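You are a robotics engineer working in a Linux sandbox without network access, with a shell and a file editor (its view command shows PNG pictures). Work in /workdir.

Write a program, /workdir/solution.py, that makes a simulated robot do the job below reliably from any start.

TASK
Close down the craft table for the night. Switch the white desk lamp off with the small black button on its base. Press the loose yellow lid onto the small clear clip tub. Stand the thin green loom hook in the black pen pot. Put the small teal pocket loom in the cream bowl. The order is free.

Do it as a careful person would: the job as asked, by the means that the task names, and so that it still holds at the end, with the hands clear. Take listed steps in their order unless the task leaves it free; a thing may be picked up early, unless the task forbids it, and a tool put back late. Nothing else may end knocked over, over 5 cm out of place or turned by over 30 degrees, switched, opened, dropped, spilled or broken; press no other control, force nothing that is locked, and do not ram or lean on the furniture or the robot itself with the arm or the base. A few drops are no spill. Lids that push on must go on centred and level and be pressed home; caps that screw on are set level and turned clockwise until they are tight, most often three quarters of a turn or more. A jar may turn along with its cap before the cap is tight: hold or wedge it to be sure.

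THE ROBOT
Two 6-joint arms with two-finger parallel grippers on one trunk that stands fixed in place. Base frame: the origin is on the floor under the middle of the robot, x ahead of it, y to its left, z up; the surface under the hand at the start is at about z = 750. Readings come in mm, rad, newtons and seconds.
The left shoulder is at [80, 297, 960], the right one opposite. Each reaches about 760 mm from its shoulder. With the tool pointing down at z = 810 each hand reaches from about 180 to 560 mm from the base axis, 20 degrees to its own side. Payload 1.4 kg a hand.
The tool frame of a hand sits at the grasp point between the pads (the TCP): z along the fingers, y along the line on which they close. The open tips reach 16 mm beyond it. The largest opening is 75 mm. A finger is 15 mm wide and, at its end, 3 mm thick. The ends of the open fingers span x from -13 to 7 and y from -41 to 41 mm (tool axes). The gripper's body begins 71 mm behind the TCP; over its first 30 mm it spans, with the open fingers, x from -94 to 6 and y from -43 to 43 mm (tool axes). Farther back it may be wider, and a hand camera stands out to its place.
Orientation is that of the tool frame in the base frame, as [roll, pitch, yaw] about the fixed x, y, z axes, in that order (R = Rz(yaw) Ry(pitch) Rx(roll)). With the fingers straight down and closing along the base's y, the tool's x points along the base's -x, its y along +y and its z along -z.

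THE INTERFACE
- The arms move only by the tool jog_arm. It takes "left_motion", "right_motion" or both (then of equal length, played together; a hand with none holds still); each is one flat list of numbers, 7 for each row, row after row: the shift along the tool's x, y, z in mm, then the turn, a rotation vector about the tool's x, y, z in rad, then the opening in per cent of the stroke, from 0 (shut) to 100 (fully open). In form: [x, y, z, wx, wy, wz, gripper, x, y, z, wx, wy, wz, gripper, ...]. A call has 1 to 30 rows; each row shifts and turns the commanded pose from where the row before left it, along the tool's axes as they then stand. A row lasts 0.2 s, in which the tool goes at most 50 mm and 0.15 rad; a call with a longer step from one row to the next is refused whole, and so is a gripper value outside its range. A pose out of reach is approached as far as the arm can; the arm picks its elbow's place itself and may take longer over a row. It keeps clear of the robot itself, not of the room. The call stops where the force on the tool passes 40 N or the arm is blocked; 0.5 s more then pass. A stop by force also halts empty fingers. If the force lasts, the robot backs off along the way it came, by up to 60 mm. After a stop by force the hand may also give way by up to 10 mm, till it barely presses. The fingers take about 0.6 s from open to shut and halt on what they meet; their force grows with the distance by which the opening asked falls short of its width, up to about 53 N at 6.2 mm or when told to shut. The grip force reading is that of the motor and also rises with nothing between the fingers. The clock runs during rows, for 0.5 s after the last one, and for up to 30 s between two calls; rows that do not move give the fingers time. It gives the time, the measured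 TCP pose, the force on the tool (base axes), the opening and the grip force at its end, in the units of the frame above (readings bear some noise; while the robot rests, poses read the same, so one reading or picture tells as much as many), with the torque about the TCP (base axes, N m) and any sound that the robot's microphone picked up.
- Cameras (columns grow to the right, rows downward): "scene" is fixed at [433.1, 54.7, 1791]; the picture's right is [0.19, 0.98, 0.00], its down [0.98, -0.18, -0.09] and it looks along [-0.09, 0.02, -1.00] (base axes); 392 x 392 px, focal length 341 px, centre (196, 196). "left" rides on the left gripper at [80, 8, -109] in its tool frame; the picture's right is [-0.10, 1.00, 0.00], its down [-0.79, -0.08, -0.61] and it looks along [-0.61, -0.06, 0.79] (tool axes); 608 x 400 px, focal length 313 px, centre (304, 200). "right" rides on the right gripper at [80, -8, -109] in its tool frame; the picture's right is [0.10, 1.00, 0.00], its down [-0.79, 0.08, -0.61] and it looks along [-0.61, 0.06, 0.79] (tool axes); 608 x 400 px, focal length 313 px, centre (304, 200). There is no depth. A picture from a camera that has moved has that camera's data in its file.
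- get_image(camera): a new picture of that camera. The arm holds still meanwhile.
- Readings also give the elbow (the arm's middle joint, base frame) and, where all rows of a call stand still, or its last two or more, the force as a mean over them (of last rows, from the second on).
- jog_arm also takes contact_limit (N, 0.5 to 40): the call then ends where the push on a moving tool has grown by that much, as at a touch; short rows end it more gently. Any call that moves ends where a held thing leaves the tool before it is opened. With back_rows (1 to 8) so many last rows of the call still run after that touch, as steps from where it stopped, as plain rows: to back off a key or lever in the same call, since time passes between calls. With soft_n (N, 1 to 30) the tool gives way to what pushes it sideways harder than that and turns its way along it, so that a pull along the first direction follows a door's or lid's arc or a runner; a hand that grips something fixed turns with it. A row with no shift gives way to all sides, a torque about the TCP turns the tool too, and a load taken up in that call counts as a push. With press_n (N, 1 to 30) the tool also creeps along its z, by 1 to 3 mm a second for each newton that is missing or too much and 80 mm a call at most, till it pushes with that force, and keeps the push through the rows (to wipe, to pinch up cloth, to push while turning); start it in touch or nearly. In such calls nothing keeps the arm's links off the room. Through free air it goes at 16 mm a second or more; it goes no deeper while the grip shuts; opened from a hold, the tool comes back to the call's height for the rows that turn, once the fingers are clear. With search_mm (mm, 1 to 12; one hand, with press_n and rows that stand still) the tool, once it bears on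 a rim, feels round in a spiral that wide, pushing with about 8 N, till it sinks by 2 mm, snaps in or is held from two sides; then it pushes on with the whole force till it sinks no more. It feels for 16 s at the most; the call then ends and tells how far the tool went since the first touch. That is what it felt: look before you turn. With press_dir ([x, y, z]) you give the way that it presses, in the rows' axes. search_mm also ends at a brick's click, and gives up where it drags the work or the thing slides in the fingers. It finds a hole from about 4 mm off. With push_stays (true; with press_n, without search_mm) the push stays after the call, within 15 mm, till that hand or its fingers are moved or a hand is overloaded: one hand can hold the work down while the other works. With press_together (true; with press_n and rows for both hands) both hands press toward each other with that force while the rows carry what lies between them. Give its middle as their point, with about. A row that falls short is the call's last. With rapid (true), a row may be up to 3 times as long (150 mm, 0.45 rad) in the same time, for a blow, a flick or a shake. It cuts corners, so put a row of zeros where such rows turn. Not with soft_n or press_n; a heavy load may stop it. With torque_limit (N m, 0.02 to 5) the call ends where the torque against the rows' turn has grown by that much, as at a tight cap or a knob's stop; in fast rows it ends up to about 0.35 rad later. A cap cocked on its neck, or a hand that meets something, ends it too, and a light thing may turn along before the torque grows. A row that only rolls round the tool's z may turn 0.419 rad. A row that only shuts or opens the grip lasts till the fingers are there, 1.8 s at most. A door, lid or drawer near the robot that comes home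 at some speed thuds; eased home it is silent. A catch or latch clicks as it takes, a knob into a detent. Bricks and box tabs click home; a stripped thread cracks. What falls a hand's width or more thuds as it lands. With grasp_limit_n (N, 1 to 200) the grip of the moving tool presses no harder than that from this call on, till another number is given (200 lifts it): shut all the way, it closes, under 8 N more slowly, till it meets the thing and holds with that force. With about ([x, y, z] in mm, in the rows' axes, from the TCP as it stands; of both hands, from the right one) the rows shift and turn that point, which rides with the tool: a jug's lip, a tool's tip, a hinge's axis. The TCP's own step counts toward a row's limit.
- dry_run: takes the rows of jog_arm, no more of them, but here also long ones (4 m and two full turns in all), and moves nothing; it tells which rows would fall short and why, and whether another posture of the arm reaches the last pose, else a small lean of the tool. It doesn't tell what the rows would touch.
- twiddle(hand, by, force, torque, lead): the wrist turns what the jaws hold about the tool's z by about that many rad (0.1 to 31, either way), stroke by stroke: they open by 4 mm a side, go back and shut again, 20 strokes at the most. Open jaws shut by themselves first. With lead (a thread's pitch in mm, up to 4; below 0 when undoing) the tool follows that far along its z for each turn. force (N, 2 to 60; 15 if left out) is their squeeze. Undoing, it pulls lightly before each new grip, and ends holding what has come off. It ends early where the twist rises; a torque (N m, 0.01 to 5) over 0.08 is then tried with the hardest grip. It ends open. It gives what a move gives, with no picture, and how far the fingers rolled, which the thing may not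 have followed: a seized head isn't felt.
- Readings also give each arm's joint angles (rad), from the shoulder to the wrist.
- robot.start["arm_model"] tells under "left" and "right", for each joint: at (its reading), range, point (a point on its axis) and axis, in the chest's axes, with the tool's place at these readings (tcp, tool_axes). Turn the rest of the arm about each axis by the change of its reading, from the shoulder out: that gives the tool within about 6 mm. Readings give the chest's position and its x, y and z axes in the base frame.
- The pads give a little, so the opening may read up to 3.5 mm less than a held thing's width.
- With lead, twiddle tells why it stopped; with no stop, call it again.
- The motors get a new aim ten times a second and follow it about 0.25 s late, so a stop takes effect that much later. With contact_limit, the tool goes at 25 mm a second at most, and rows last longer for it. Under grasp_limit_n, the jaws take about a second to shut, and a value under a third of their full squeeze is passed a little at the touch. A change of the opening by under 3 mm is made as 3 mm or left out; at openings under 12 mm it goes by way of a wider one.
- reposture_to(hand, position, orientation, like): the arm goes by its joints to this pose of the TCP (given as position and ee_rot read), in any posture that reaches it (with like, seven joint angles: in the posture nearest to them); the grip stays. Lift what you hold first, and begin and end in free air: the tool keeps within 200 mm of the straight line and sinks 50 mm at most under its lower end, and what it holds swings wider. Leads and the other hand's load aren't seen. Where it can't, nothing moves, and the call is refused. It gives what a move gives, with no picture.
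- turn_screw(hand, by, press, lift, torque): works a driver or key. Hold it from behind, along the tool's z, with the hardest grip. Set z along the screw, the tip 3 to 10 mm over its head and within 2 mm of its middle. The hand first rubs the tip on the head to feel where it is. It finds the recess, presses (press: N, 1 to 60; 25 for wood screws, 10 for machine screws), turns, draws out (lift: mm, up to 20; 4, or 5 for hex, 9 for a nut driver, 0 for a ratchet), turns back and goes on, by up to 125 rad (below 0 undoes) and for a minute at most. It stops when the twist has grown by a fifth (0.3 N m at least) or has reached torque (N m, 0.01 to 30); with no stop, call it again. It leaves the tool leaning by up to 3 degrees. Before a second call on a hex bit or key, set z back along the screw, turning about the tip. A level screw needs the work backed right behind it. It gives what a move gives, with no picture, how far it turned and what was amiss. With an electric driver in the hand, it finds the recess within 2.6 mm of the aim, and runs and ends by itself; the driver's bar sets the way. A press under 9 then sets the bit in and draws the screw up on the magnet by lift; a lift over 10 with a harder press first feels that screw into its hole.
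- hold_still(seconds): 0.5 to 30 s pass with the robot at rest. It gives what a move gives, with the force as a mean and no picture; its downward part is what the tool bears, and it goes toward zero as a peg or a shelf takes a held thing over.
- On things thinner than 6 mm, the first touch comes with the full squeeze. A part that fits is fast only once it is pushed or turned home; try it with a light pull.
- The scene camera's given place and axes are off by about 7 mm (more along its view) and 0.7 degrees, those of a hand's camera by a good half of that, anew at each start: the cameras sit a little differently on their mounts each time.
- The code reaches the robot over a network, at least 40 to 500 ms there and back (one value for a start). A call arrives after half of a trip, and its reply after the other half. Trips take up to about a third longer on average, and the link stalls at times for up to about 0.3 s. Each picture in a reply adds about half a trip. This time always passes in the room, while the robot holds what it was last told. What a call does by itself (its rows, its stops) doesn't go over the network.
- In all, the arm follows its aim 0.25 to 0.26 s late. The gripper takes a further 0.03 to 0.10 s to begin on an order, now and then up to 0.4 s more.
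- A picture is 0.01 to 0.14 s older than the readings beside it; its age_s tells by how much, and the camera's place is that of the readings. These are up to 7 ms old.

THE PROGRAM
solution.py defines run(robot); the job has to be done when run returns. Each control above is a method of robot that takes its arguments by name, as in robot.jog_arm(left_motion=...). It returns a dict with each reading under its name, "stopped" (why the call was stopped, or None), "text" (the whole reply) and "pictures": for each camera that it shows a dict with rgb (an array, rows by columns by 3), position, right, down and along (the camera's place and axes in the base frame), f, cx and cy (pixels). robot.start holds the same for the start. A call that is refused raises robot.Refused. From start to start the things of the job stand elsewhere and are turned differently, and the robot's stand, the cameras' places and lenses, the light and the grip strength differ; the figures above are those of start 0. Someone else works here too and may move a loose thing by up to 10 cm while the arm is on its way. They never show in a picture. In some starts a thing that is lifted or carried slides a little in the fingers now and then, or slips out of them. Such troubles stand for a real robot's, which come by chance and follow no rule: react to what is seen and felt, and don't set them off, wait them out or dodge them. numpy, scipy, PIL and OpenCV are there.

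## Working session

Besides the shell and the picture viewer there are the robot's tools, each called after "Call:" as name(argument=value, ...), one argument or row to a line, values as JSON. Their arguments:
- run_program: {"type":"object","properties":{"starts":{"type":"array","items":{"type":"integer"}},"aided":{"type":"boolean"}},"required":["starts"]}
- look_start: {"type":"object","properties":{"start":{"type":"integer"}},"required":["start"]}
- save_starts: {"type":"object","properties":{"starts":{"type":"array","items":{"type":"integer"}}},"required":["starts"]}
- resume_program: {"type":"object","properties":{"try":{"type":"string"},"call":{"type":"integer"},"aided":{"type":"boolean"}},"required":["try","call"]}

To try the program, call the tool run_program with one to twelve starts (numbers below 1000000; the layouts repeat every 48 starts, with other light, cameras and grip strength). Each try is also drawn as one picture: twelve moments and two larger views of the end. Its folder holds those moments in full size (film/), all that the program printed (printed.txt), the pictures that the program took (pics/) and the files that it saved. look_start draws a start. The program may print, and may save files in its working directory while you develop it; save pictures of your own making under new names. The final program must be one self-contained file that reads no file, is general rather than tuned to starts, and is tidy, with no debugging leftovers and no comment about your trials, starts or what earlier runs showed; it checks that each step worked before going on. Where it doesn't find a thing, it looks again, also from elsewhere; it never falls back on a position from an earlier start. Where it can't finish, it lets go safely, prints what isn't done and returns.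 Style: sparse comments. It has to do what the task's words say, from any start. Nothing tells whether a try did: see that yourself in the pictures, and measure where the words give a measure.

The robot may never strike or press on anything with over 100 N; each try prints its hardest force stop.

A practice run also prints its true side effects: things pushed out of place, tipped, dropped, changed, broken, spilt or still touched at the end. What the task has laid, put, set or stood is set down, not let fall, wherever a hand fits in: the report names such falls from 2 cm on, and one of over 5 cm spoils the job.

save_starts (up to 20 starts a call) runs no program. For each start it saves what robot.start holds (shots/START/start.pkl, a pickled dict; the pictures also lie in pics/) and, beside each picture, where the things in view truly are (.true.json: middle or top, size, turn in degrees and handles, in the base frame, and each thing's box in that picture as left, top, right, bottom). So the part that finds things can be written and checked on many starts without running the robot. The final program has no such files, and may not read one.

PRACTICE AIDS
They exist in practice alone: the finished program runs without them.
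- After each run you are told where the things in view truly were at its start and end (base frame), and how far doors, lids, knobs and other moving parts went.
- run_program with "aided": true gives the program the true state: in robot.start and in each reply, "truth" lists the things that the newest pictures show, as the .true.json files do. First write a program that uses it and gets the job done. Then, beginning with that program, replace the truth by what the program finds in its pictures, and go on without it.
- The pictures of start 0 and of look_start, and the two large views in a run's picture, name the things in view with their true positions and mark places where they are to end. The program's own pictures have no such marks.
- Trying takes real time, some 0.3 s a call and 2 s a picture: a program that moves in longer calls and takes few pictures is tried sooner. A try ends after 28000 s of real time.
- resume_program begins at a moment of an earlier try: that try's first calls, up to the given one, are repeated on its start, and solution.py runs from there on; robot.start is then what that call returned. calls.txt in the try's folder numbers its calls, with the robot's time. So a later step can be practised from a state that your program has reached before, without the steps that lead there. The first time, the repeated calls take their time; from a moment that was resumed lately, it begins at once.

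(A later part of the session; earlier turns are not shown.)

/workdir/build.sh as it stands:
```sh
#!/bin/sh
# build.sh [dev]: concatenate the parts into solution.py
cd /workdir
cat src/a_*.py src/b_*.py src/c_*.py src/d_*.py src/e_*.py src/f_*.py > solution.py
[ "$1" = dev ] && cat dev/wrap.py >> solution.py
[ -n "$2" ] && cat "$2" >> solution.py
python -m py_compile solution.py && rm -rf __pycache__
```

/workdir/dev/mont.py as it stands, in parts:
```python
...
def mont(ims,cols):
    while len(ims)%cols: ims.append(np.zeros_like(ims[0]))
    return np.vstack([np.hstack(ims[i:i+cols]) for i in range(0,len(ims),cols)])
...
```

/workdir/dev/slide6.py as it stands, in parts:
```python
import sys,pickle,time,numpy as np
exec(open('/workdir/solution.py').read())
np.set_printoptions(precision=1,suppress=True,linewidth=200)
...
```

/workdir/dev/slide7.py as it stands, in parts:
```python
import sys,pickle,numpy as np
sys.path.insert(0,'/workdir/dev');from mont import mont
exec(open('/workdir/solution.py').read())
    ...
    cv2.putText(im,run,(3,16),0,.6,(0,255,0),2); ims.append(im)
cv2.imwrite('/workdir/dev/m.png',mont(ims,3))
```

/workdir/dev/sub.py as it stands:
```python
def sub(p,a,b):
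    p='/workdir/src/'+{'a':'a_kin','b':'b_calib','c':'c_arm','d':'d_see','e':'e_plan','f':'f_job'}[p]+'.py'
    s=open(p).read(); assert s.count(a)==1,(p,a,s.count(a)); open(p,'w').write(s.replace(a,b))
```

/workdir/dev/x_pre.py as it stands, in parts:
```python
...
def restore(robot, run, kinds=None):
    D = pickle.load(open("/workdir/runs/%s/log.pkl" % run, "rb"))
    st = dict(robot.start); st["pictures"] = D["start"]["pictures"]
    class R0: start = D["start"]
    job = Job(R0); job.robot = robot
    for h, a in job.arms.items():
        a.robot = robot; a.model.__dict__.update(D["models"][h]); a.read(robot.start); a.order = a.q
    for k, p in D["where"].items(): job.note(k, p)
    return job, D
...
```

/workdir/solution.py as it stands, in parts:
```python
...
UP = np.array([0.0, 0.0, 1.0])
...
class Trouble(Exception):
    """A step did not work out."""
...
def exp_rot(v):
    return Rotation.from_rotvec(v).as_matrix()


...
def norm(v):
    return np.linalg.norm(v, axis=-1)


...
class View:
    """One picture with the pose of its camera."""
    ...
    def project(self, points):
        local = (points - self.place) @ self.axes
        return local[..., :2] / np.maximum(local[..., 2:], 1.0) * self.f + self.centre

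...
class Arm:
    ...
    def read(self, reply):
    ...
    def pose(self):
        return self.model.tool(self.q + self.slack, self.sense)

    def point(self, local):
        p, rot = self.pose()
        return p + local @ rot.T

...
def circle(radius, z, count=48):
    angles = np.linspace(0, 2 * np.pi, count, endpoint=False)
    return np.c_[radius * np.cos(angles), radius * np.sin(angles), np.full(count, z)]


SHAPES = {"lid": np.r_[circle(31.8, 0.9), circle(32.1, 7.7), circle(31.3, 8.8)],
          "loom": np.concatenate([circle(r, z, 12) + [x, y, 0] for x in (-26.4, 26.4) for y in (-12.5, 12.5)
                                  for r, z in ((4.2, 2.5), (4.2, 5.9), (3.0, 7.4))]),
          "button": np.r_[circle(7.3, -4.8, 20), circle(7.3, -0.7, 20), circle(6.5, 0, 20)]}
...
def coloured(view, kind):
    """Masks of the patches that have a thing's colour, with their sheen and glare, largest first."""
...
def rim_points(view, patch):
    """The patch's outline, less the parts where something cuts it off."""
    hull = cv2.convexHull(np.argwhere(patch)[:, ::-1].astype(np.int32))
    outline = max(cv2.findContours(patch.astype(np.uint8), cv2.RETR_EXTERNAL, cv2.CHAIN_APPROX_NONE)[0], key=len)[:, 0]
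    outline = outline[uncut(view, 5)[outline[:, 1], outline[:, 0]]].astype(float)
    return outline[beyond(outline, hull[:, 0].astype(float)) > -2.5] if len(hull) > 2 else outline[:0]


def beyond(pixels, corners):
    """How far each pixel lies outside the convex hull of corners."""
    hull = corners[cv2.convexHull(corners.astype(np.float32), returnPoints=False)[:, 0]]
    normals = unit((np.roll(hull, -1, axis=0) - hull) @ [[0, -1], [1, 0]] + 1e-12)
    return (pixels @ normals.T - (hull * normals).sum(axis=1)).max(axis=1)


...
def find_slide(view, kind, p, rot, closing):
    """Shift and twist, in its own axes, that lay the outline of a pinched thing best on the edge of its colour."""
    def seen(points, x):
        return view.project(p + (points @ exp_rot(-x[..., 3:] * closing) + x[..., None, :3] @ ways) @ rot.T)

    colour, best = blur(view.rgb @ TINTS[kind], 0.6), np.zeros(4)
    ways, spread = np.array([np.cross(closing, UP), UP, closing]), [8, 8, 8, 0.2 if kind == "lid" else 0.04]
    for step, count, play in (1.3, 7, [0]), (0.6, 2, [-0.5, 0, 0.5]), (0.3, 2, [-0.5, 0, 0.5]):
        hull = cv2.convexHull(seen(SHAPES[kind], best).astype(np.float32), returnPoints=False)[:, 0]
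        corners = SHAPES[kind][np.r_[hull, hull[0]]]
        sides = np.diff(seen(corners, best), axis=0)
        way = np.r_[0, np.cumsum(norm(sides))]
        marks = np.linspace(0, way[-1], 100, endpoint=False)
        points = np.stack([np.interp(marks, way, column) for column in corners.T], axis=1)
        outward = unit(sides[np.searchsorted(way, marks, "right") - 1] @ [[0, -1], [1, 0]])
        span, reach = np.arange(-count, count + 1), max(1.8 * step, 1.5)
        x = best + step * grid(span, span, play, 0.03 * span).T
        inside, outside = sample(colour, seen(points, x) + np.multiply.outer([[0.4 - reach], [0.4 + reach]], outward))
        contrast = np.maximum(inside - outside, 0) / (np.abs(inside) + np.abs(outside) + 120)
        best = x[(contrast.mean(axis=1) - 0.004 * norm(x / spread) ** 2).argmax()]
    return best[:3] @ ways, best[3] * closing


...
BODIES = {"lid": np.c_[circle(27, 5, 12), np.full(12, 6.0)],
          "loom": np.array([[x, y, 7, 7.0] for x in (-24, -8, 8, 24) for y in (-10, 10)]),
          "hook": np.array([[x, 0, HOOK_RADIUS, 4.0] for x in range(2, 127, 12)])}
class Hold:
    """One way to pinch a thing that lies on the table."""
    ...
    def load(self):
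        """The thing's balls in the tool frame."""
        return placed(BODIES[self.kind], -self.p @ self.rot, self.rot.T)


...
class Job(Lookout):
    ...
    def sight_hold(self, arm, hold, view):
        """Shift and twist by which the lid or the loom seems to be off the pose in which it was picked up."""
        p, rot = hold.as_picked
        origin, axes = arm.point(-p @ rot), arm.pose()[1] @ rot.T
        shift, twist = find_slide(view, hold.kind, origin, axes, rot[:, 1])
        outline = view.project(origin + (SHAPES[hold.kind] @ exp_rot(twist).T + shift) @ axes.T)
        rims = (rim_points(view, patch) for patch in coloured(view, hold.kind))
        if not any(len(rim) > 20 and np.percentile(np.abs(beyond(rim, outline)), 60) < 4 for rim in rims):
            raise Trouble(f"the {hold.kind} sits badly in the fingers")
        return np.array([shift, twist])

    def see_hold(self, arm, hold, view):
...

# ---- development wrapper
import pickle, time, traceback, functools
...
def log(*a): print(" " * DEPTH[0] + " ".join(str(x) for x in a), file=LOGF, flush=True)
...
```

```bash
cd /workdir && grep -n -B22 -A6 "TROUBLE the loom is not" runs/066_start47/log.txt | cut -c1-220 | head -50; cat src/e_plan.py
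```

```text
314-   => [right, Hold(loom [-1.1  0.  17.1] tilt 10), 0, None] 2.9s
315-  pick(right, Hold(loom [-1.1  0.  17.1] tilt 10), 0) #132
316-   set_grip(right, 56) #132
317-    mv#133 r t245 [ 486.5 -113.9  848.4] F [-9.4 -2.7  0. ] o56.1 g0 lag [ -3  17 -23   7   2  -2]
318-   mv#134 r t246 [ 497.9 -105.8  832.4] F [-7.3 -3.  -0.1] o56.1 g0 lag [ -4  13 -15   4   5   2]
319-   pic 30 right ties 6 slack [ 0.1 -0.1 -0.1  1.6  0.3 -0.2]
320-   measure([view], loom, [ 506.35 -105.      0.21], [ 506.35 -105.      0.21]) #135
321-    => [ 506.39 -104.64    0.21] 0.0s
322-   mv#136 r t249 [ 502.5 -107.   781.9] F [ 0.1  0.7 -0.7] o56.1 g0 lag [ -3  15 -13  -4   3   1]
323-   settle(right, [ 505.32 -104.87  782.06], R(z=[ 0.17  0.04 -0.98]), 1.50) #136
324-    mv#137 r t250 [ 508.6 -103.5  782.9] F [2.  2.1 0.4] o56.1 g0 lag [ 1 12 -9  0 -4 -1]
325-    mv#138 r t251 [ 500.2 -106.4  777.4] F [ 0.8 -0.9 -2.5] o56.1 g0 lag [  0 -18 -13   7  -3  -3]
326-    mv#139 r t252 [ 510.7 -102.7  788.3] F [-7.1 -2.4 -0.9] o56.1 g0 lag [ -3 -15  -6   4  -6  -6]
327-    mv#140 r t253 [ 503.  -106.3  779.8] F [-3.5 -1.3  0.8] o56.1 g0 lag [-1 16 -8  3 -1 -7]
328-    mv#141 r t254 [ 505.4 -104.9  781.8] F [-5.5 -1.9  0.4] o56.1 g0 lag [  2  12 -14   4   3   0]
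329-   mv#142 r t256 [ 505.9 -104.5  771.9] F [ 0.4 -0.5  1.5] o56.1 g0 lag [-1 18 -4  1 -8  2]
330-   lower(right, [ 505.32 -104.87  767.06], R(z=[ 0.17  0.04 -0.98])) #142
331-    mv#143 r t257 [ 505.3 -104.6  769.6] F [-5.2 -1.5  2.2] o56.1 g0 lag [ -2  18 -18  10  -4  -4]
332-    mv#144 r t258 [ 506.2 -103.2  766.3] F [-2.8 -1.2  2.8] o56.1 g0 lag [-3 13 -2  6  5 -5]
333-    => -0.75 2.2s
334-   set_grip(right, 0) #144
335-    mv#145 r t261 [ 507.4 -104.8  766.4] F [-2.  -0.9  1.6] o0.0 g41 lag [ 0 11  2  5  3 -3]
336:   TROUBLE the loom is not in the fingers as it should be
337:  TROUBLE the loom is not in the fingers as it should be
338: TROUBLE the loom is not in the fingers as it should be
339-recover() #145
340- draw_back() #145
341-  set_grip(right, 0.00) #145
342-   mv#146 r t262 [ 507.4 -104.9  766.4] F [-1.4 -0.3  1.6] o0.0 g41 lag [ 1 11  1  5  3 -3]
343-  mv#147 r t263 [ 507.5 -105.9  820.8] F [ 1.6  0.4 -1.4] o0.0 g41 lag [ -3 -21  -6   3   3  -5]
344-loom_is_stowed() #147

# ---------------------------------------------------------------- planning

# A thing's pose and a hold are both (position, axes); the hold is the tool's pose in the thing's frame.
LID_SEAT, BOWL_FLOOR = 773.3, 765.0
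YAWS = np.arange(0, 360, 15) * DEG
BODIES = {"lid": np.c_[circle(27, 5, 12), np.full(12, 6.0)],
          "loom": np.array([[x, y, 7, 7.0] for x in (-24, -8, 8, 24) for y in (-10, 10)]),
          "hook": np.array([[x, 0, HOOK_RADIUS, 4.0] for x in range(2, 127, 12)])}


class Hold:
    """One way to pinch a thing that lies on the table."""

    def __init__(self, kind, along, yaw, tilt, width, opening, cost=0.0, aside=0.0):
        self.kind, self.along, self.width, self.opening, self.aside = kind, along, width, opening, aside
        self.cost = cost + 0.15 * (tilt / 45) ** 2
        self.rot = aim(yaw * DEG, tilt * DEG)
        self.p = np.array([along, 0, 0]) - self.rot @ [tilt / 11, 0, 11.5]
        self.p[2] = 0.3 - (SHUT_TIP @ self.rot[2]).min()
        self.as_picked, self.first_sight = (self.p, self.rot), None

    def tool(self, p, rot):
        return p + rot @ self.p, rot @ self.rot

    def shut_at(self, tool, p, rot):
        """Note where the tool stood as it shut on a thing at this pose; the fingers centre it between them."""
        miss, closing = (tool - p) @ rot - self.p, self.rot[:, 1]
        self.p = self.p + miss - (miss @ closing) * closing
        self.as_picked = self.p, self.rot

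    def slide(self, shift, twist):
        """Take it that the thing has moved by this, in its own axes, since it was picked up."""
        back = exp_rot(twist).T
        self.p, self.rot = back @ (self.as_picked[0] - shift), back @ self.as_picked[1]

    def load(self):
        """The thing's balls in the tool frame."""
        return placed(BODIES[self.kind], -self.p @ self.rot, self.rot.T)


def holds(kind):
    tilts = (-30, -16, 0, 10, 20, 28, 36, 42, 47)
    if kind == "lid":
        return [Hold(kind, 0, 0, tilt, 66, 75) for tilt in tilts]
    if kind == "loom":
        ways = (0, 0, 34, 56, 0), (-18, 0, 34, 56, 0.4), (0, 90, 62, 75, 0.6)
        return [Hold(kind, along, yaw, tilt, *rest) for along, yaw, *rest in ways for tilt in tilts]
    at_butt = [Hold(kind, 8, yaw, tilt, 6, 26) for yaw, tilt in ((180, -33), (180, -26), (0, 45))]
    plain = [Hold(kind, along, yaw, tilt, 6.5, 26, along / 200) for along, yaw, tilt in
             itertools.product((30, 56, 74), (0, 180), (-20, 0, 20, 36))]
    # Where there is no room on one side, the closing fingers draw the hook to the other.
    drawn = [Hold(kind, along, yaw, tilt, 6.5, 66, 1.5, aside) for along, yaw, tilt, aside in
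             itertools.product((20, 56, 80), (0, 180), (0, 25), (-22, 22))]
    return at_butt + plain + drawn


def lying(hold, pose):
    """Poses that a thing on the table may have once the fingers have shut on it, each with a cost."""
    spins = {"lid": YAWS, "hook": np.zeros(1), "loom": np.array([0, 180, 14, -14, 194, 166]) * DEG}[hold.kind]
    rot = turn(2, pose[2] + spins)
    return at_height(pose, TABLE) + hold.aside * rot[..., 1], rot, 3 * np.abs(np.sin(spins)) * (hold.kind == "loom")


def goals(kind, where):
    """Poses in which a thing may be let go at its place, each with a cost."""
    if kind == "lid":
        return np.tile(at_height(where["tub"], LID_SEAT), (len(YAWS), 1)), turn(2, YAWS), np.zeros(len(YAWS))
    if kind == "loom":
        yaw, short, fall, pitch = grid(YAWS, (0, 6, 12), (0, 8, 16, 24, 34), (0, 10 * DEG))
        rot = turn(2, yaw) @ turn(1, -pitch)
        p = at_height(where["bowl"], BOWL_FLOOR) - short[:, None] * rot[..., 0] + (fall + short / 2)[:, None] * UP
        return p, rot, short / 12 + (fall / 12) ** 2 + 5 * pitch
    yaw, fall, lean = grid(np.arange(0, 360, 10) * DEG, (3, 8, 13, 20, 32), np.array([0, 4, 7]) * DEG)
    rot = turn(2, yaw) @ turn(1, np.pi / 2 - lean)
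    centre, marker = where["pot"][:2], where["pot"][2:4]
    # The hook's lower part goes down the gap across from the marker.
    gap = at_height(centre + 7 * unit(centre - marker), POT_FLOOR + 35) + fall[:, None] * UP
    return gap - rot @ [HOOK_LENGTH - 35, 0, HOOK_RADIUS], rot, (fall / 14) ** 2 + 3 * lean


def pencil_balls(pose, bottom=866):
    return np.array([[*pose[:2] + (eraser - pose[:2]) * (z - 560) / 361, z, 5]
                     for eraser in (pose[4:6], pose[6:]) for z in np.arange(922, bottom, -7)])


def pen_balls(pose):
    """The marker, and the ring in which the pens lean."""
    ring = np.r_[circle(35, 890, 28), circle(33, 876, 20)] + at_height(pose, 0)
    return np.r_[[[*pose[2:4], z, 11] for z in (868, 881)], np.c_[ring, np.full(len(ring), 6.0)]]


def lamp_balls(pose):
    balls = np.array([[-120, 188, 1085, 100], [-99, 156, 1190, 70], [-40, 60, 1110, 55], [27, -36, 1020, 60],
                      [15, -20, 930, 45], [8, -10, 860, 35], [0, 0, 795, 27]], float)
    return placed(balls, at_height(middle("lamp", pose), 0), turn(2, pose[2]))


def chest_posts(pose):
    """The chest of drawers beyond the table's end, on the side of the lamp's shade, and what stands on it."""
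    posts = np.array([[x, 460, 0, 100, 865] for x in (-180, -100, -20, 60)] + [[-55, 560, 0, 100, 990]], float)
    return np.c_[middle("lamp", pose) + (posts[:, :3] @ turn(2, pose[2]).T)[:, :2], posts[:, 3:]]


class Planner:
    """Chooses arms and holds that are in reach and clear of the other things."""

    HOME = {"lid": "tub", "loom": "bowl", "hook": "pot"}

    def __init__(self, room, where):
        self.room, self.where, self.tried = room, where, []

    def rate(self, arm, p, rot, cost, way_in, without, opening, every=False, reserve=1.0):
        """Costs of tool poses that are reached over the given offsets; infinite where they won't do."""
        q = arm.joints(p + way_in, rot)
        near_limit = np.maximum(0, 0.3 - np.minimum(q - LOW, HIGH - q)).sum(axis=-1).max(axis=0)
        stretched = np.maximum(0, 0.9 - q[..., 2]).max(axis=0)
        cost = cost + 3 * near_limit + 2 * stretched + 0.05 * norm(q[0, :, 4:] - [np.pi / 2, 0]) ** 2
        usable = np.flatnonzero(in_range(q, 0.042 + 0.018 * reserve).all(axis=0))
        usable, result = usable[np.argsort(cost[usable])], np.full(len(p), np.inf)
        for first in range(0, len(usable), 24):
            group = usable[first:first + 24]
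            if not every and cost[group[0]] > result.min():
                break
            gap = self.room.clearance(arm, q[:, group], ("arm", "clutter", *without), opening, EMPTY).min(axis=0)
            result[group] = np.where(gap > 2 * reserve, cost[group] + 5 / np.clip(gap, 2, 12) - 5 / 12, np.inf)
        return result

    def on_table(self, arm, hold, poses, every=False):
        p, rot = hold.tool(*poses[:2])
        way_in = np.array([0 * p, 25 * UP + 0 * p, 12 * UP - 55 * rot[..., 2]])
        return self.rate(arm, p, rot, poses[2] + hold.cost, way_in, [hold.kind], hold.opening, every)

    def at_home(self, arm, hold, like=None, reserve=1.0):
        """Cost and tool pose of the best way to bring a held thing to its place, if possible turned like this."""
        *poses, cost = goals(hold.kind, self.where)
        p, rot = hold.tool(*poses)
        if like is not None:
            cost = cost + 8 * norm(log_rot(rot @ like.T))
        way_in = np.array([0, 30, 145 if hold.kind == "hook" else 45])[:, None, None] * UP
        without, opening = [hold.kind, self.HOME[hold.kind]], min(hold.width + 10, STROKE)
        cost = self.rate(arm, p, rot, cost, way_in, without, opening, reserve=reserve)
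        return cost.min(), p[cost.argmin()], rot[cost.argmin()]

    def fetch(self, kind, spots):
        """Arm, hold and choice of its lying poses, and a pose on the table if the thing has to go there first."""
        ways = [(arm, hold) for arm in self.room.arms.values() for hold in holds(kind)]
        picks = [self.on_table(arm, hold, lying(hold, self.where[kind])) for arm, hold in ways]
        first = np.array([costs.min() + self.tried.count((kind, i)) for i, costs in enumerate(picks)])
        last = np.array([self.at_home(arm, hold)[0] for arm, hold in ways])
        best, cost, stop = (first + last).argmin(), (first + last).min(), None
        if cost > 3 and spots is not None and len(spots):
            p = np.repeat(spots, 12, axis=0)
            stops = p, turn(2, np.tile(YAWS[::2], len(spots))), norm(p[:, :2] - self.where[kind][:2]) / 800
            if kind == "hook":
                stops = p - HOOK_LENGTH / 2 * stops[1][..., 0], *stops[1:]
            useful = (first <= np.sort(first)[7]) & (first < np.inf) | (last <= np.sort(last)[7]) & (last < np.inf)
            between = np.array([self.on_table(arm, hold, stops, True) if use else np.full(len(p), np.inf)
                                for (arm, hold), use in zip(ways, useful)])
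            there, onward = first[:, None] + between, last[:, None] + between
            total = 0.5 * there.min(axis=0) + onward.min(axis=0) + 1
            if total.min() < cost:
                i = total.argmin()
                best, cost, stop = there[:, i].argmin(), total[i], (stops[0][i], stops[1][i])
        if cost == np.inf:
            raise Trouble(f"the {kind} cannot be brought to its place")
        self.tried.append((kind, best))
        return *ways[best], picks[best].argmin(), stop

    def poke(self, spot, without):
        """Arm, tool pose and touching point of the shut fingers for a push down on a spot."""
        found = []
        for arm in self.room.arms.values():
            yaw, tilt, roll = DEG * grid(range(-30, 31, 5), np.arange(30, 81, 2.5), (-30, 30, -45, 45, -90, 90))
            outward = bearing(spot - shoulder(arm.hand))
            rot = aim(outward + yaw, tilt, roll)
            lowest = np.exp(-rot[:, 2] @ SHUT_TIP.T)
            point = lowest @ SHUT_TIP / lowest.sum(axis=1, keepdims=True)
            p = spot - apply(rot, point)
            way_in = np.array([0 * p - 3.5 * heading(outward), 45 * UP - 55 * rot[..., 2]])
            # The flat of a finger may cling to what it presses, so its edge is preferred.
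            flat, farthest = np.abs(rot[:, 2, 1]), arm.joints(p + 5 * heading(outward), rot)
            cost = 0.5 * tilt ** 2 + np.abs(yaw) + 0.5 * flat + 1.2 * (flat > 0.68) + 8 * shaky(farthest)
            cost = self.rate(arm, p, rot, cost, way_in, without, 0)
            found.append((cost.min(), arm, p[cost.argmin()], rot[cost.argmin()], point[cost.argmin()]))
        cost, *best = min(found, key=lambda entry: entry[0])
        if cost == np.inf:
            raise Trouble("the spot to press is out of reach")
        return best
```

```bash
cd /workdir && export OPENBLAS_NUM_THREADS=1 && sed -n 344,375p runs/066_start47/log.txt | cut -c1-200; ls runs/066_start81/pics | head -80 | tr '\n' ' '; cat > dev/ref1.py <<'E'
import sys,pickle,numpy as np
sys.path.insert(0,'/workdir/dev');from mont import mont
exec(open('/workdir/solution.py').read().split('# ---- development wrapper')[0])
ims=[]
for run,k in (('066_start81',23),('066_start81',24),('066_start129',23),('066_start129',24),('066_start47',30),('066_start47',31)):
    d=pickle.load(open('/workdir/runs/%s/log.pkl'%run,'rb'))['views'][k]
    im=d['rgb'][:,:,::-1].copy(); im[d['free']==0]=(im[d['free']==0]*0.6+np.array([60,0,60])).astype(np.uint8)
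    cv2.putText(im,'%s:%d'%(run,k),(3,16),0,.6,(0,0,255),2); ims.append(im)
cv2.imwrite('/workdir/dev/m.png',mont(ims,2))
E
python dev/ref1.py
```

```text
loom_is_stowed() #147
 look(bowl, [ 267.44 -167.42    0.  ]) #147
  usable_arms() #147
   => [left, right] 0.0s
  mv#148 r t266 [ 273.2 -169.   921.9] F [ 4.2  1.9 -0.4] o0.0 g41 lag [  4  -7  -5  11  -5 -10]
  set_grip(right, 75.00) #148
   mv#149 r t267 [ 271.1 -169.3  922.6] F [ 0.8  1.  -0.4] o74.9 g0 lag [ 0 -4 -8  5 -6 -7]
  pic 31 right ties 6 slack [-0.2 -0.1 -0.2 -0.9 -0.6  0.7]
  => [view] 4.9s
 measure([view], bowl, [ 267.44 -167.42    0.  ]) #150
  => [ 267.52 -167.41    0.  ] 0.0s
 => False 5.0s
stow_loom() #150
 find(bowl) #150
  inspect(bowl, [ 267.44 -167.42]) #150
   look(bowl, [ 267.44 -167.42], []) #150
    usable_arms() #150
     => [left, right] 0.0s
    mv#151 r t269 [ 273.4 -165.9  922.7] F [-0.5 -1.2  0.7] o74.9 g0 lag [ -1   9 -15   9  -4  -9]
    pic 32 right ties 6 slack [-0.5  0.4 -0.3 -0.4 -0.1 -0.4]
    => [view] 3.1s
   measure([view], bowl, [ 267.44 -167.42]) #152
    => [ 267.56 -167.45    0.  ] 0.0s
   => True 3.2s
 fetch(loom) #152
  find(loom) #152
   inspect(loom, [ 506.39 -104.64]) #152
    look(loom, [ 506.39 -104.64], []) #152
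     usable_arms() #152
      => [left, right] 0.0s
     mv#153 r t273 [ 488.7 -113.   849.8] F [-7.4 -3.1  0. ] o74.9 g0 lag [ -2  22 -25   0  -3   1]
     pic 33 right ties 5 slack [ 0.2 -0.6  0.7  0.4  0.1  0.9]
000_left.json 000_left.png 000_right.json 000_right.png 000_scene.json 000_scene.png 003_left.json 003_left.png 006_left.json 006_left.png 008_left.json 008_left.png 011_left.json 011_left.png 013_left.json 013_left.png 016_left.json 016_left.png 018_left.json 018_left.png 022_right.json 022_right.png 025_right.json 025_right.png 027_right.json 027_right.png 030_right.json 030_right.png 032_right.json 032_right.png 035_right.json 035_right.png 037_right.json 037_right.png 040_scene.json 040_scene.png 043_right.json 043_right.png 047_right.json 047_right.png 069_scene.json 069_scene.png 071_left.json 071_left.png 074_left.json 074_left.png 079_right.json 079_right.png 087_right.json 087_right.png 104_right.json 104_right.png 108_left.json 108_left.png 114_left.json 114_left.png 130_left.json 130_left.png 132_left.json 132_left.png 135_left.json 135_left.png 142_left.json 142_left.png 146_left.json 146_left.png 148_left.json 148_left.png 190_left.json 190_left.png 193_right.json 193_right.png 195_right.json 195_right.png 199_right.json 199_right.png 206_right.json 206_right.png 210_right.json 210_right.png 
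```

View /workdir/dev/m.png

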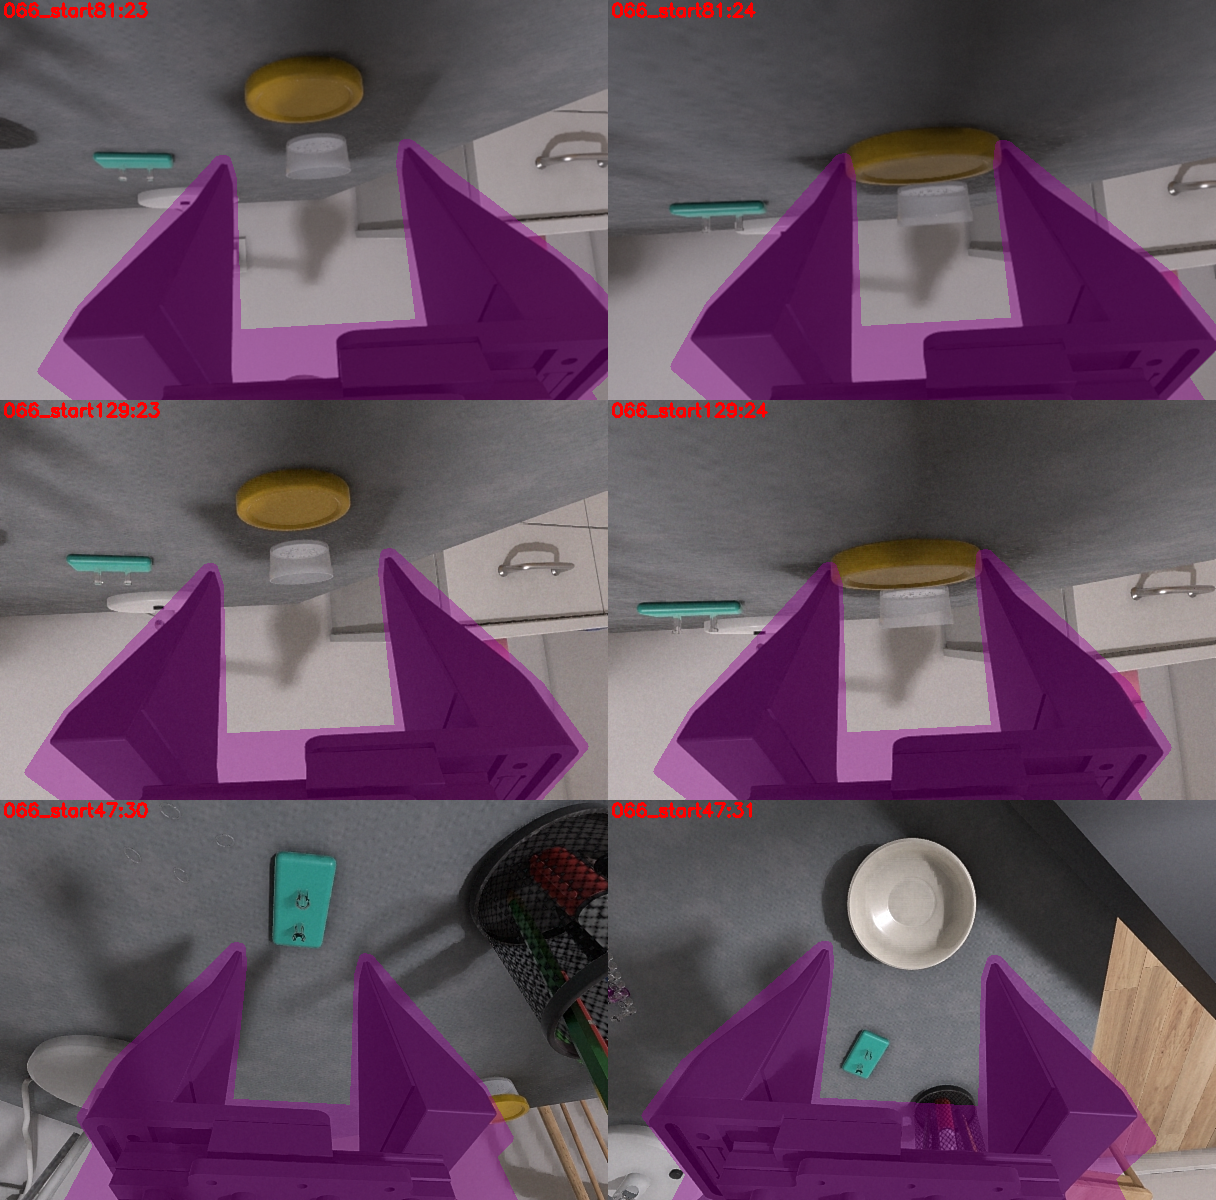

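```bash
cd /workdir && export OPENBLAS_NUM_THREADS=1 && sed -n 376,382p runs/066_start47/log.txt | cut -c1-200; cat dev/slide.py | head -40; cat > dev/ref2.py <<'E'
import sys,pickle,numpy as np
sys.path.insert(0,'/workdir/dev');from mont import mont
exec(open('/workdir/solution.py').read().split('# ---- development wrapper')[0])
ims=[]
for run,k,tilt in (('066_start81',24,47),('066_start129',24,47)):
    L=pickle.load(open('/workdir/runs/%s/log.pkl'%run,'rb')); d=L['views'][k]
    v=View.__new__(View); v.__dict__.update(d)
    hold=Hold('lid',0,0,tilt,66,75)
    tp,tr=d['tool']; load=d['load']
    c=(load[:,:3].mean(0)); origin=tp+tr@c; axes=tr@hold.rot.T; origin=origin-axes@[0,0,5]
    s,w=find_slide(v,'lid',origin,axes,hold.rot[:,1])
    print(run,origin.round(1),s.round(1),np.degrees(w).round(1))
    outline=v.project(origin+(SHAPES['lid']@exp_rot(w).T+s)@axes.T)
    px=v.project(origin+SHAPES['lid']@axes.T)
    c=px.mean(0).astype(int); x0,y0=c[0]-110,max(c[1]-60,0)
    im=cv2.resize(v.rgb[y0:y0+120,x0:x0+220,::-1].copy(),None,fx=2.7,fy=2.7,interpolation=cv2.INTER_CUBIC)
    for q,col in (px,(0,0,255)),(outline,(255,0,0)):
        cv2.polylines(im,[cv2.convexHull(((q-[x0,y0]+.5)*2.7).astype(np.int32))],True,col,1)
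    for patch in coloured(v,'lid'):
        rim=rim_points(v,patch); print(' patch',patch.sum(),len(rim),len(rim) and np.percentile(np.abs(beyond(rim,outline)),60))
        for r in rim: cv2.circle(im,tuple(((r-[x0,y0]+.5)*2.7).astype(int).tolist()),1,(0,255,0),-1)
    hsv=cv2.cvtColor(v.rgb,cv2.COLOR_RGB2HSV); print(hsv[c[1]-30:c[1]+30:5,c[0]].tolist())
    ims.append(im)
cv2.imwrite('/workdir/dev/m.png',mont(ims,2))
E
python dev/ref2.py
```

```text
     => [view] 4.9s
    measure([view], loom, [ 506.39 -104.64]) #154
     => [ 435.96 -105.11    0.16] 0.1s
    => True 5.0s
  fetch(loom, arr(24, 3)) #154
   => [right, Hold(loom [-2.2  0.  17.6] tilt 20), 0, None] 2.1s
  pick(right, Hold(loom [-2.2  0.  17.6] tilt 20), 0) #154
import sys,glob,pickle,numpy as np
sys.path.insert(0,'/workdir'); 
exec(open('/workdir/dev/clean_060.py').read())
np.set_printoptions(precision=1,suppress=True,linewidth=200)
out=[]
for f in sorted(glob.glob('/workdir/runs/0[3-6]*/log.pkl')):
    try: d=pickle.load(open(f,'rb'))
    except Exception as e: continue
    for k,vd in enumerate(d['views']):
        if len(vd.get('load',[]))!=12: continue
        v=View.__new__(View); v.__dict__.update(vd); p,R=v.tool
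        L=v.load[:,:3]; B=BODIES['lid'][:,:3]; c=L.mean(0)
        U,_,Vt=np.linalg.svd((L-c).T@(B-B.mean(0))); M=U@np.diag([1,1,np.linalg.det(U@Vt)])@Vt; o=c-M@B.mean(0)
        out.append(dict(run=f.split('/')[-2],k=k,rgb=v.rgb,free=v.free,place=(v.place-p)@R,axes=R.T@v.axes,f=v.f,centre=v.centre,size=v.size,M=M,o=o,opening=v.opening,R=R,p=p,truth=[t for t in vd.get('truth',[]) if t['name'] in('lid','clip tub')]))
pickle.dump(out,open('/tmp/lidviews.pkl','wb')); print(len(out),len({o['run'] for o in out}))
066_start81 [553.5  74.8 750.3] [0.9 0.  0. ] [-0.  -0.5 -0. ]
 patch 5943 291 5.868852327511888
 patch 1445 238 10.848532117031493
[[21, 229, 49], [21, 216, 59], [21, 215, 64], [21, 208, 70], [20, 168, 85], [18, 119, 94], [17, 103, 97], [16, 100, 94], [17, 100, 97], [18, 114, 92], [18, 129, 75], [138, 11, 120]]
066_start129 [553.8  71.4 750. ] [2.2 0.  0. ] [-0.  -0.5 -0. ]
 patch 5198 282 5.116166001956724
 patch 593 130 9.385896208576952
 patch 279 91 5.293157989947474
[[14, 87, 44], [19, 212, 54], [21, 221, 60], [20, 199, 68], [20, 196, 82], [21, 200, 88], [18, 102, 123], [15, 101, 119], [17, 98, 122], [15, 110, 114], [17, 77, 113], [0, 9, 165]]
```

View /workdir/dev/m.png

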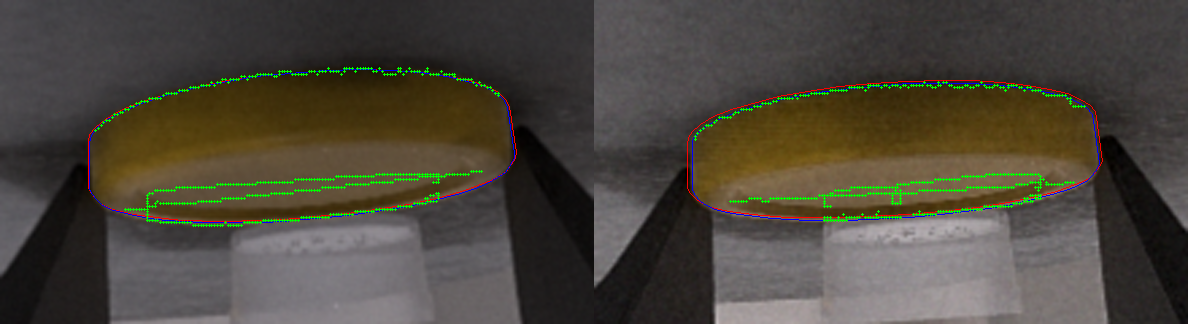

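```bash
cd /workdir && export OPENBLAS_NUM_THREADS=1 && ls -la /tmp/*views.pkl; python dev/slide.py; cat > dev/ref3.py <<'E'
import sys,pickle,numpy as np
exec(open('/workdir/solution.py').read().split('# ---- development wrapper')[0])
np.set_printoptions(precision=1,suppress=True,linewidth=200)
kind=sys.argv[1]; V=pickle.load(open('/tmp/%sviews.pkl'%kind,'rb'))
V=[d for d in V if d['opening']>20]
step=int(sys.argv[2]); V=[d for i,d in enumerate(V) if i%step==0 or d['run'].startswith('066')]
def gates(v,M,o):
    s,w=find_slide(v,kind,o,M,M[1].round())
    outline=v.project((SHAPES[kind]@exp_rot(w).T+s)@M.T+o)
    old=new=99
    for patch in coloured(v,kind):
        rim=rim_points(v,patch)
        if len(rim)>20:
            b=beyond(rim,outline); old=min(old,np.percentile(np.abs(b),60)); new=min(new,np.abs(np.percentile(b,[65,85])).max())
    return old,new,norm(s),np.degrees(norm(w))
res={}
for d in V:
    v=View.__new__(View); v.__dict__.update(d); M,o=d['M'],d['o']; c=M[1].round()
    for name,MM,oo in (('true',M,o),('x+18',M,o+M@np.cross(c,UP)*18),('z+15',M,o+M@UP*15),('r+35',M@exp_rot(.6*c),o),('r-35',M@exp_rot(-.6*c),o)):
        res.setdefault(name,[]).append(gates(v,MM,oo))
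for n,r in res.items():
    r=np.array(r); print(n,len(r),'old pass %.2f new pass %.2f'%((r[:,0]<4).mean(),(r[:,1]<4).mean()),'old',np.percentile(r[:,0],[5,50,95,100]),'new',np.percentile(r[:,1],[5,50,95,100]))
r=np.array(res['true'])
for i in np.flatnonzero((r[:,:2]>2.5).any(1)): print(V[i]['run'],V[i]['k'],r[i])
E
time python dev/ref3.py lid 3; time python dev/ref3.py loom 3
```

```text
-rw-r--r-- 1 agent agent 149937183 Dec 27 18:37 /tmp/lidviews.pkl
-rw-r--r-- 1 agent agent  57443118 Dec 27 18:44 /tmp/loomviews.pkl
177 69
true 75 old pass 0.97 new pass 1.00 old [0.4 0.6 1.3 5.9] new [0.2 0.4 0.8 1. ]
x+18 75 old pass 0.80 new pass 0.83 old [ 0.9  1.4 16.4 17.1] new [ 0.4  2.4 23.  24.3]
z+15 75 old pass 0.61 new pass 1.00 old [ 0.7  1.1 13.5 17.9] new [0.3 0.5 1.2 3.1]
r+35 75 old pass 0.37 new pass 0.39 old [ 1.  13.3 21.9 27.3] new [ 0.5 19.1 29.3 37.8]
r-35 75 old pass 0.28 new pass 1.00 old [ 1.3 15.2 22.3 24.6] new [1.  2.2 3.6 3.9]
066_start129 24 [5.1 0.5 2.2 0.5]
066_start81 24 [5.9 0.5 0.9 0.5]
true 20 old pass 1.00 new pass 1.00 old [0.4 0.5 1.3 2.6] new [0.2 0.4 1.4 3. ]
x+18 20 old pass 0.70 new pass 0.60 old [ 0.7  1.2  9.6 10.2] new [ 0.4  3.4 12.3 12.6]
z+15 20 old pass 0.90 new pass 0.95 old [ 0.5  1.1  7.5 65.4] new [ 0.2  0.5  4.7 66.2]
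r+35 20 old pass 0.60 new pass 0.10 old [ 1.4  2.8 48.1 61.4] new [ 0.7 38.6 49.  62.1]
r-35 20 old pass 0.95 new pass 0.90 old [ 0.8  1.6  4.2 10.8] new [0.7 1.7 5.  5.5]
036_start52 76 [2.6 0.6 0.4 1.2]
055_start111 29 [1.2 3.  4.3 1. ]
real	0m34.623s
user	0m30.758s
sys	0m5.055s

real	0m10.460s
user	0m9.170s
sys	0m1.580s
```

```bash
cd /workdir && export OPENBLAS_NUM_THREADS=1 && cat > dev/ref4.py <<'E'
import sys,pickle,numpy as np
src=open('/workdir/solution.py').read().split('# ---- development wrapper')[0]
src=src.replace("""        best = x[(contrast.mean(axis=1) - 0.004 * norm(x / spread) ** 2).argmax()]
    return best[:3] @ ways, best[3] * closing""","""        i = (contrast.mean(axis=1) - 0.004 * norm(x / spread) ** 2).argmax(); best = x[i]
    return best[:3] @ ways, best[3] * closing, contrast[i]""")
exec(src)
np.set_printoptions(precision=2,suppress=True,linewidth=200)
kind=sys.argv[1]; V=pickle.load(open('/tmp/%sviews.pkl'%kind,'rb'))
V=[d for d in V if d['opening']>20]
step=int(sys.argv[2]); V=[d for i,d in enumerate(V) if i%step==0 or d['run'].startswith('066')]
res={}
for d in V:
    v=View.__new__(View); v.__dict__.update(d); M,o=d['M'],d['o']; c=M[1].round()
    for name,MM,oo in (('true',M,o),('x+18',M,o+M@np.cross(c,UP)*18),('z+15',M,o+M@UP*15),('r+35',M@exp_rot(.6*c),o),('r-35',M@exp_rot(-.6*c),o)):
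        s,w,con=find_slide(v,kind,oo,MM,c)
        px=v.project((SHAPES[kind]@exp_rot(w).T+s)@MM.T+oo)
        if name=='true': px0=px
        h0=px0[cv2.convexHull(px0.astype(np.float32),returnPoints=False)[:,0]]
        err=np.abs(beyond(h0,px)).max()
        res.setdefault(name,[]).append([err,*np.percentile(con,[15,25,35,50]),(con>0.03).mean(),(con>0.05).mean()])
T=np.array(res['true']); print('true'); print(np.percentile(T,[0,3,10,50],axis=0))
B=np.concatenate([np.array(r) for n,r in res.items() if n!='true']); B=B[B[:,0]>8]; print('bad',len(B)); print(np.percentile(B,[50,80,90,97,100],axis=0))
for i in np.argsort(T[:,5])[:6]: print(V[i]['run'],V[i]['k'],T[i])
E
python dev/ref4.py lid 2; python dev/ref4.py loom 1
```

```text
true
[[0.   0.12 0.13 0.14 0.16 0.98 0.97]
 [0.   0.13 0.15 0.16 0.18 0.99 0.98]
 [0.   0.15 0.16 0.18 0.21 1.   0.99]
 [0.   0.21 0.23 0.25 0.29 1.   1.  ]]
bad 219
[[24.82  0.    0.    0.01  0.07  0.54  0.52]
 [29.22  0.    0.01  0.03  0.12  0.64  0.57]
 [40.11  0.01  0.02  0.05  0.16  0.7   0.65]
 [44.73  0.03  0.07  0.14  0.23  0.83  0.78]
 [47.1   0.06  0.16  0.18  0.29  0.92  0.85]]
036_start57 28 [0.   0.24 0.3  0.31 0.34 0.98 0.97]
036_start57 33 [0.   0.2  0.24 0.27 0.3  0.98 0.98]
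036_start57 26 [0.   0.25 0.32 0.32 0.35 0.99 0.98]
036_start57 24 [0.   0.22 0.3  0.31 0.34 0.99 0.98]
066_start47 24 [0.   0.12 0.15 0.16 0.23 0.99 0.98]
030_start75 20 [0.   0.22 0.26 0.28 0.31 1.   1.  ]Traceback (most recent call last):
  File "/workdir/dev/ref4.py", line 15, in <module>
    s,w,con=find_slide(v,kind,oo,MM,c)
            ~~~~~~~~~~^^^^^^^^^^^^^^^^
  File "<string>", line 913, in find_slide
IndexError: index 1 is out of bounds for axis 0 with size 1
```

```bash
cd /workdir && export OPENBLAS_NUM_THREADS=1 && python - <<'E'
import re
s=open('dev/ref4.py').read()
s=s.replace("        s,w,con=find_slide(v,kind,oo,MM,c)\n","        try: s,w,con=find_slide(v,kind,oo,MM,c)\n        except IndexError: print('IDX',d['run'],d['k'],name,oo,v.project(oo[None]),v.place); continue\n")
open('dev/ref4.py','w').write(s)
E
python dev/ref4.py loom 1; grep -n "def project" -A10 src/b_calib.py; grep -n "def sample" -A8 src/*.py
```

```text
IDX 036_start49 35 true [ 6.75  0.   15.85] [[nan nan]] [nan nan nan]
IDX 036_start49 35 x+18 [-10.16  -0.    22.01] [[nan nan]] [nan nan nan]
IDX 036_start49 35 z+15 [ 1.62 -0.    1.76] [[nan nan]] [nan nan nan]
IDX 036_start49 35 r+35 [ 6.75  0.   15.85] [[nan nan]] [nan nan nan]
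IDX 036_start49 35 r-35 [ 6.75  0.   15.85] [[nan nan]] [nan nan nan]
true
[[0.   0.   0.04 0.07 0.1  0.77 0.72]
 [0.   0.01 0.06 0.08 0.11 0.81 0.77]
 [0.   0.03 0.07 0.1  0.14 0.84 0.81]
 [0.   0.07 0.1  0.13 0.2  0.91 0.88]]
bad 138
[[16.78  0.    0.    0.01  0.05  0.53  0.49]
 [41.75  0.01  0.02  0.05  0.12  0.71  0.64]
 [45.72  0.02  0.04  0.07  0.14  0.8   0.72]
 [51.48  0.06  0.07  0.1   0.17  0.95  0.91]
 [71.05  0.12  0.13  0.14  0.23  1.    0.98]]
055_start110 29 [0.   0.02 0.04 0.07 0.1  0.77 0.72]
055_start111 29 [0.   0.   0.07 0.1  0.16 0.8  0.77]
037_start109 33 [0.   0.03 0.06 0.11 0.16 0.81 0.78]
061_start47 29 [0.   0.01 0.07 0.09 0.18 0.81 0.77]
037_start97 27 [0.   0.02 0.07 0.11 0.2  0.83 0.8 ]
035_start64 31 [0.   0.02 0.08 0.1  0.17 0.83 0.8 ]
83:    def project(self, points):
84-        local = (points - self.place) @ self.axes
85-        return local[..., :2] / np.maximum(local[..., 2:], 1.0) * self.f + self.centre
86-
87-    def local_rays(self, pixels):
88-        flat = (pixels - self.centre) / self.f
89-        return np.concatenate([flat, np.ones_like(flat[..., :1])], axis=-1)
90-
91-    def rays(self, pixels):
92-        return self.local_rays(pixels) @ self.axes.T
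93-
src/b_calib.py:146:def sample(image, pixels):
src/b_calib.py-147-    """Bilinear values at pixels; 0 outside the image."""
src/b_calib.py-148-    at = np.nan_to_num(np.clip(pixels, -9, 9999)).reshape(1, -1, 2).astype(np.float32)
src/b_calib.py-149-    parts = [cv2.remap(np.asarray(image, np.float32), at[:, i:i + 30000], None, cv2.INTER_LINEAR)[0]
src/b_calib.py-150-             for i in range(0, at.shape[1], 30000)]
src/b_calib.py-151-    return np.concatenate(parts).reshape(pixels.shape[:-1] + image.shape[2:])
src/b_calib.py-152-
src/b_calib.py-153-
src/b_calib.py-154-def vertex(a, b, c):
```

```bash
cd /workdir && export OPENBLAS_NUM_THREADS=1 && cat dev/sub.py && python - <<'E'
exec(open('dev/sub.py').read())
sub('d','''    """Shift and twist, in its own axes, that lay the outline of a pinched thing best on the edge of its colour."""
''','''    """Shift and twist, in its own axes, that lay a pinched thing's outline on the edge of its colour; or None."""
''')
sub('d','''        best = x[(contrast.mean(axis=1) - 0.004 * norm(x / spread) ** 2).argmax()]
    return best[:3] @ ways, best[3] * closing
''','''        choice = (contrast.mean(axis=1) - 0.004 * norm(x / spread) ** 2).argmax()
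        best, share = x[choice], (contrast[choice] > 0.05).mean()
    return np.array([best[:3] @ ways, best[3] * closing]) if share > (0.8 if kind == "lid" else 0.55) else None
''')
sub('f','''        origin, axes = arm.point(-p @ rot), arm.pose()[1] @ rot.T
        shift, twist = find_slide(view, hold.kind, origin, axes, rot[:, 1])
        outline = view.project(origin + (SHAPES[hold.kind] @ exp_rot(twist).T + shift) @ axes.T)
        rims = (rim_points(view, patch) for patch in coloured(view, hold.kind))
        if not any(len(rim) > 20 and np.percentile(np.abs(beyond(rim, outline)), 60) < 4 for rim in rims):
            raise Trouble(f"the {hold.kind} sits badly in the fingers")
        return np.array([shift, twist])
''','''        slide = find_slide(view, hold.kind, arm.point(-p @ rot), arm.pose()[1] @ rot.T, rot[:, 1])
        if slide is None:
            raise Trouble(f"the {hold.kind} sits badly in the fingers")
        return slide
''')
E
./build.sh dev
cat > dev/ref5.py <<'E'
import sys,glob,pickle,numpy as np
src=open('/workdir/solution.py').read().split('# ---- development wrapper')[0]
src=src.replace("    return np.array([best[:3] @ ways","    global SHARE; SHARE=share\n    return np.array([best[:3] @ ways")
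exec(src)
np.set_printoptions(precision=1,suppress=True,linewidth=200)
for f in sorted(glob.glob('/workdir/runs/%s*/log.pkl'%sys.argv[1])):
    d=pickle.load(open(f,'rb')); out=[]
    for k,vd in enumerate(d['views']):
        kind={12:'lid',8:'loom'}.get(len(vd.get('load',[])))
        if not kind: continue
        v=View.__new__(View); v.__dict__.update(vd); p,R=v.tool
        L=v.load[:,:3]; B=BODIES[kind][:,:3]; c=L.mean(0)
        U,_,Vt=np.linalg.svd((L-c).T@(B-B.mean(0))); M=U@np.diag([1,1,np.linalg.det(U@Vt)])@Vt; o=c-M@B.mean(0)
        s=find_slide(v,kind,p+R@o,R@M,M[1].round()); out.append('%s%d:%.2f'%(kind[:2],k,SHARE))
    print(f.split('/')[-2],*out)
E
python dev/ref5.py 06
```

```text
def sub(p,a,b):
    p='/workdir/src/'+{'a':'a_kin','b':'b_calib','c':'c_arm','d':'d_see','e':'e_plan','f':'f_job'}[p]+'.py'
    s=open(p).read(); assert s.count(a)==1,(p,a,s.count(a)); open(p,'w').write(s.replace(a,b))
061_start47 li23:1.00 li24:1.00 lo29:0.90
061_start95 li23:1.00 li24:1.00 lo29:0.77
066_start105 li21:1.00 li22:1.00 li23:1.00 lo28:0.81 lo29:1.00
066_start115 li21:1.00 li22:1.00 li23:1.00 lo28:0.82 lo29:0.87
066_start129 li21:0.99 li24:1.00 li28:1.00 li29:1.00 li30:1.00 lo35:0.84 lo36:0.88
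066_start47 li21:1.00 li24:0.98 li25:1.00 li26:1.00 lo35:0.88 lo36:0.87
066_start57 li21:1.00 li22:1.00 li23:0.98 lo28:0.80 lo29:0.91
066_start81 li21:0.99 li24:1.00 li28:1.00 li29:1.00 li30:1.00 lo35:0.83 lo36:0.88
```

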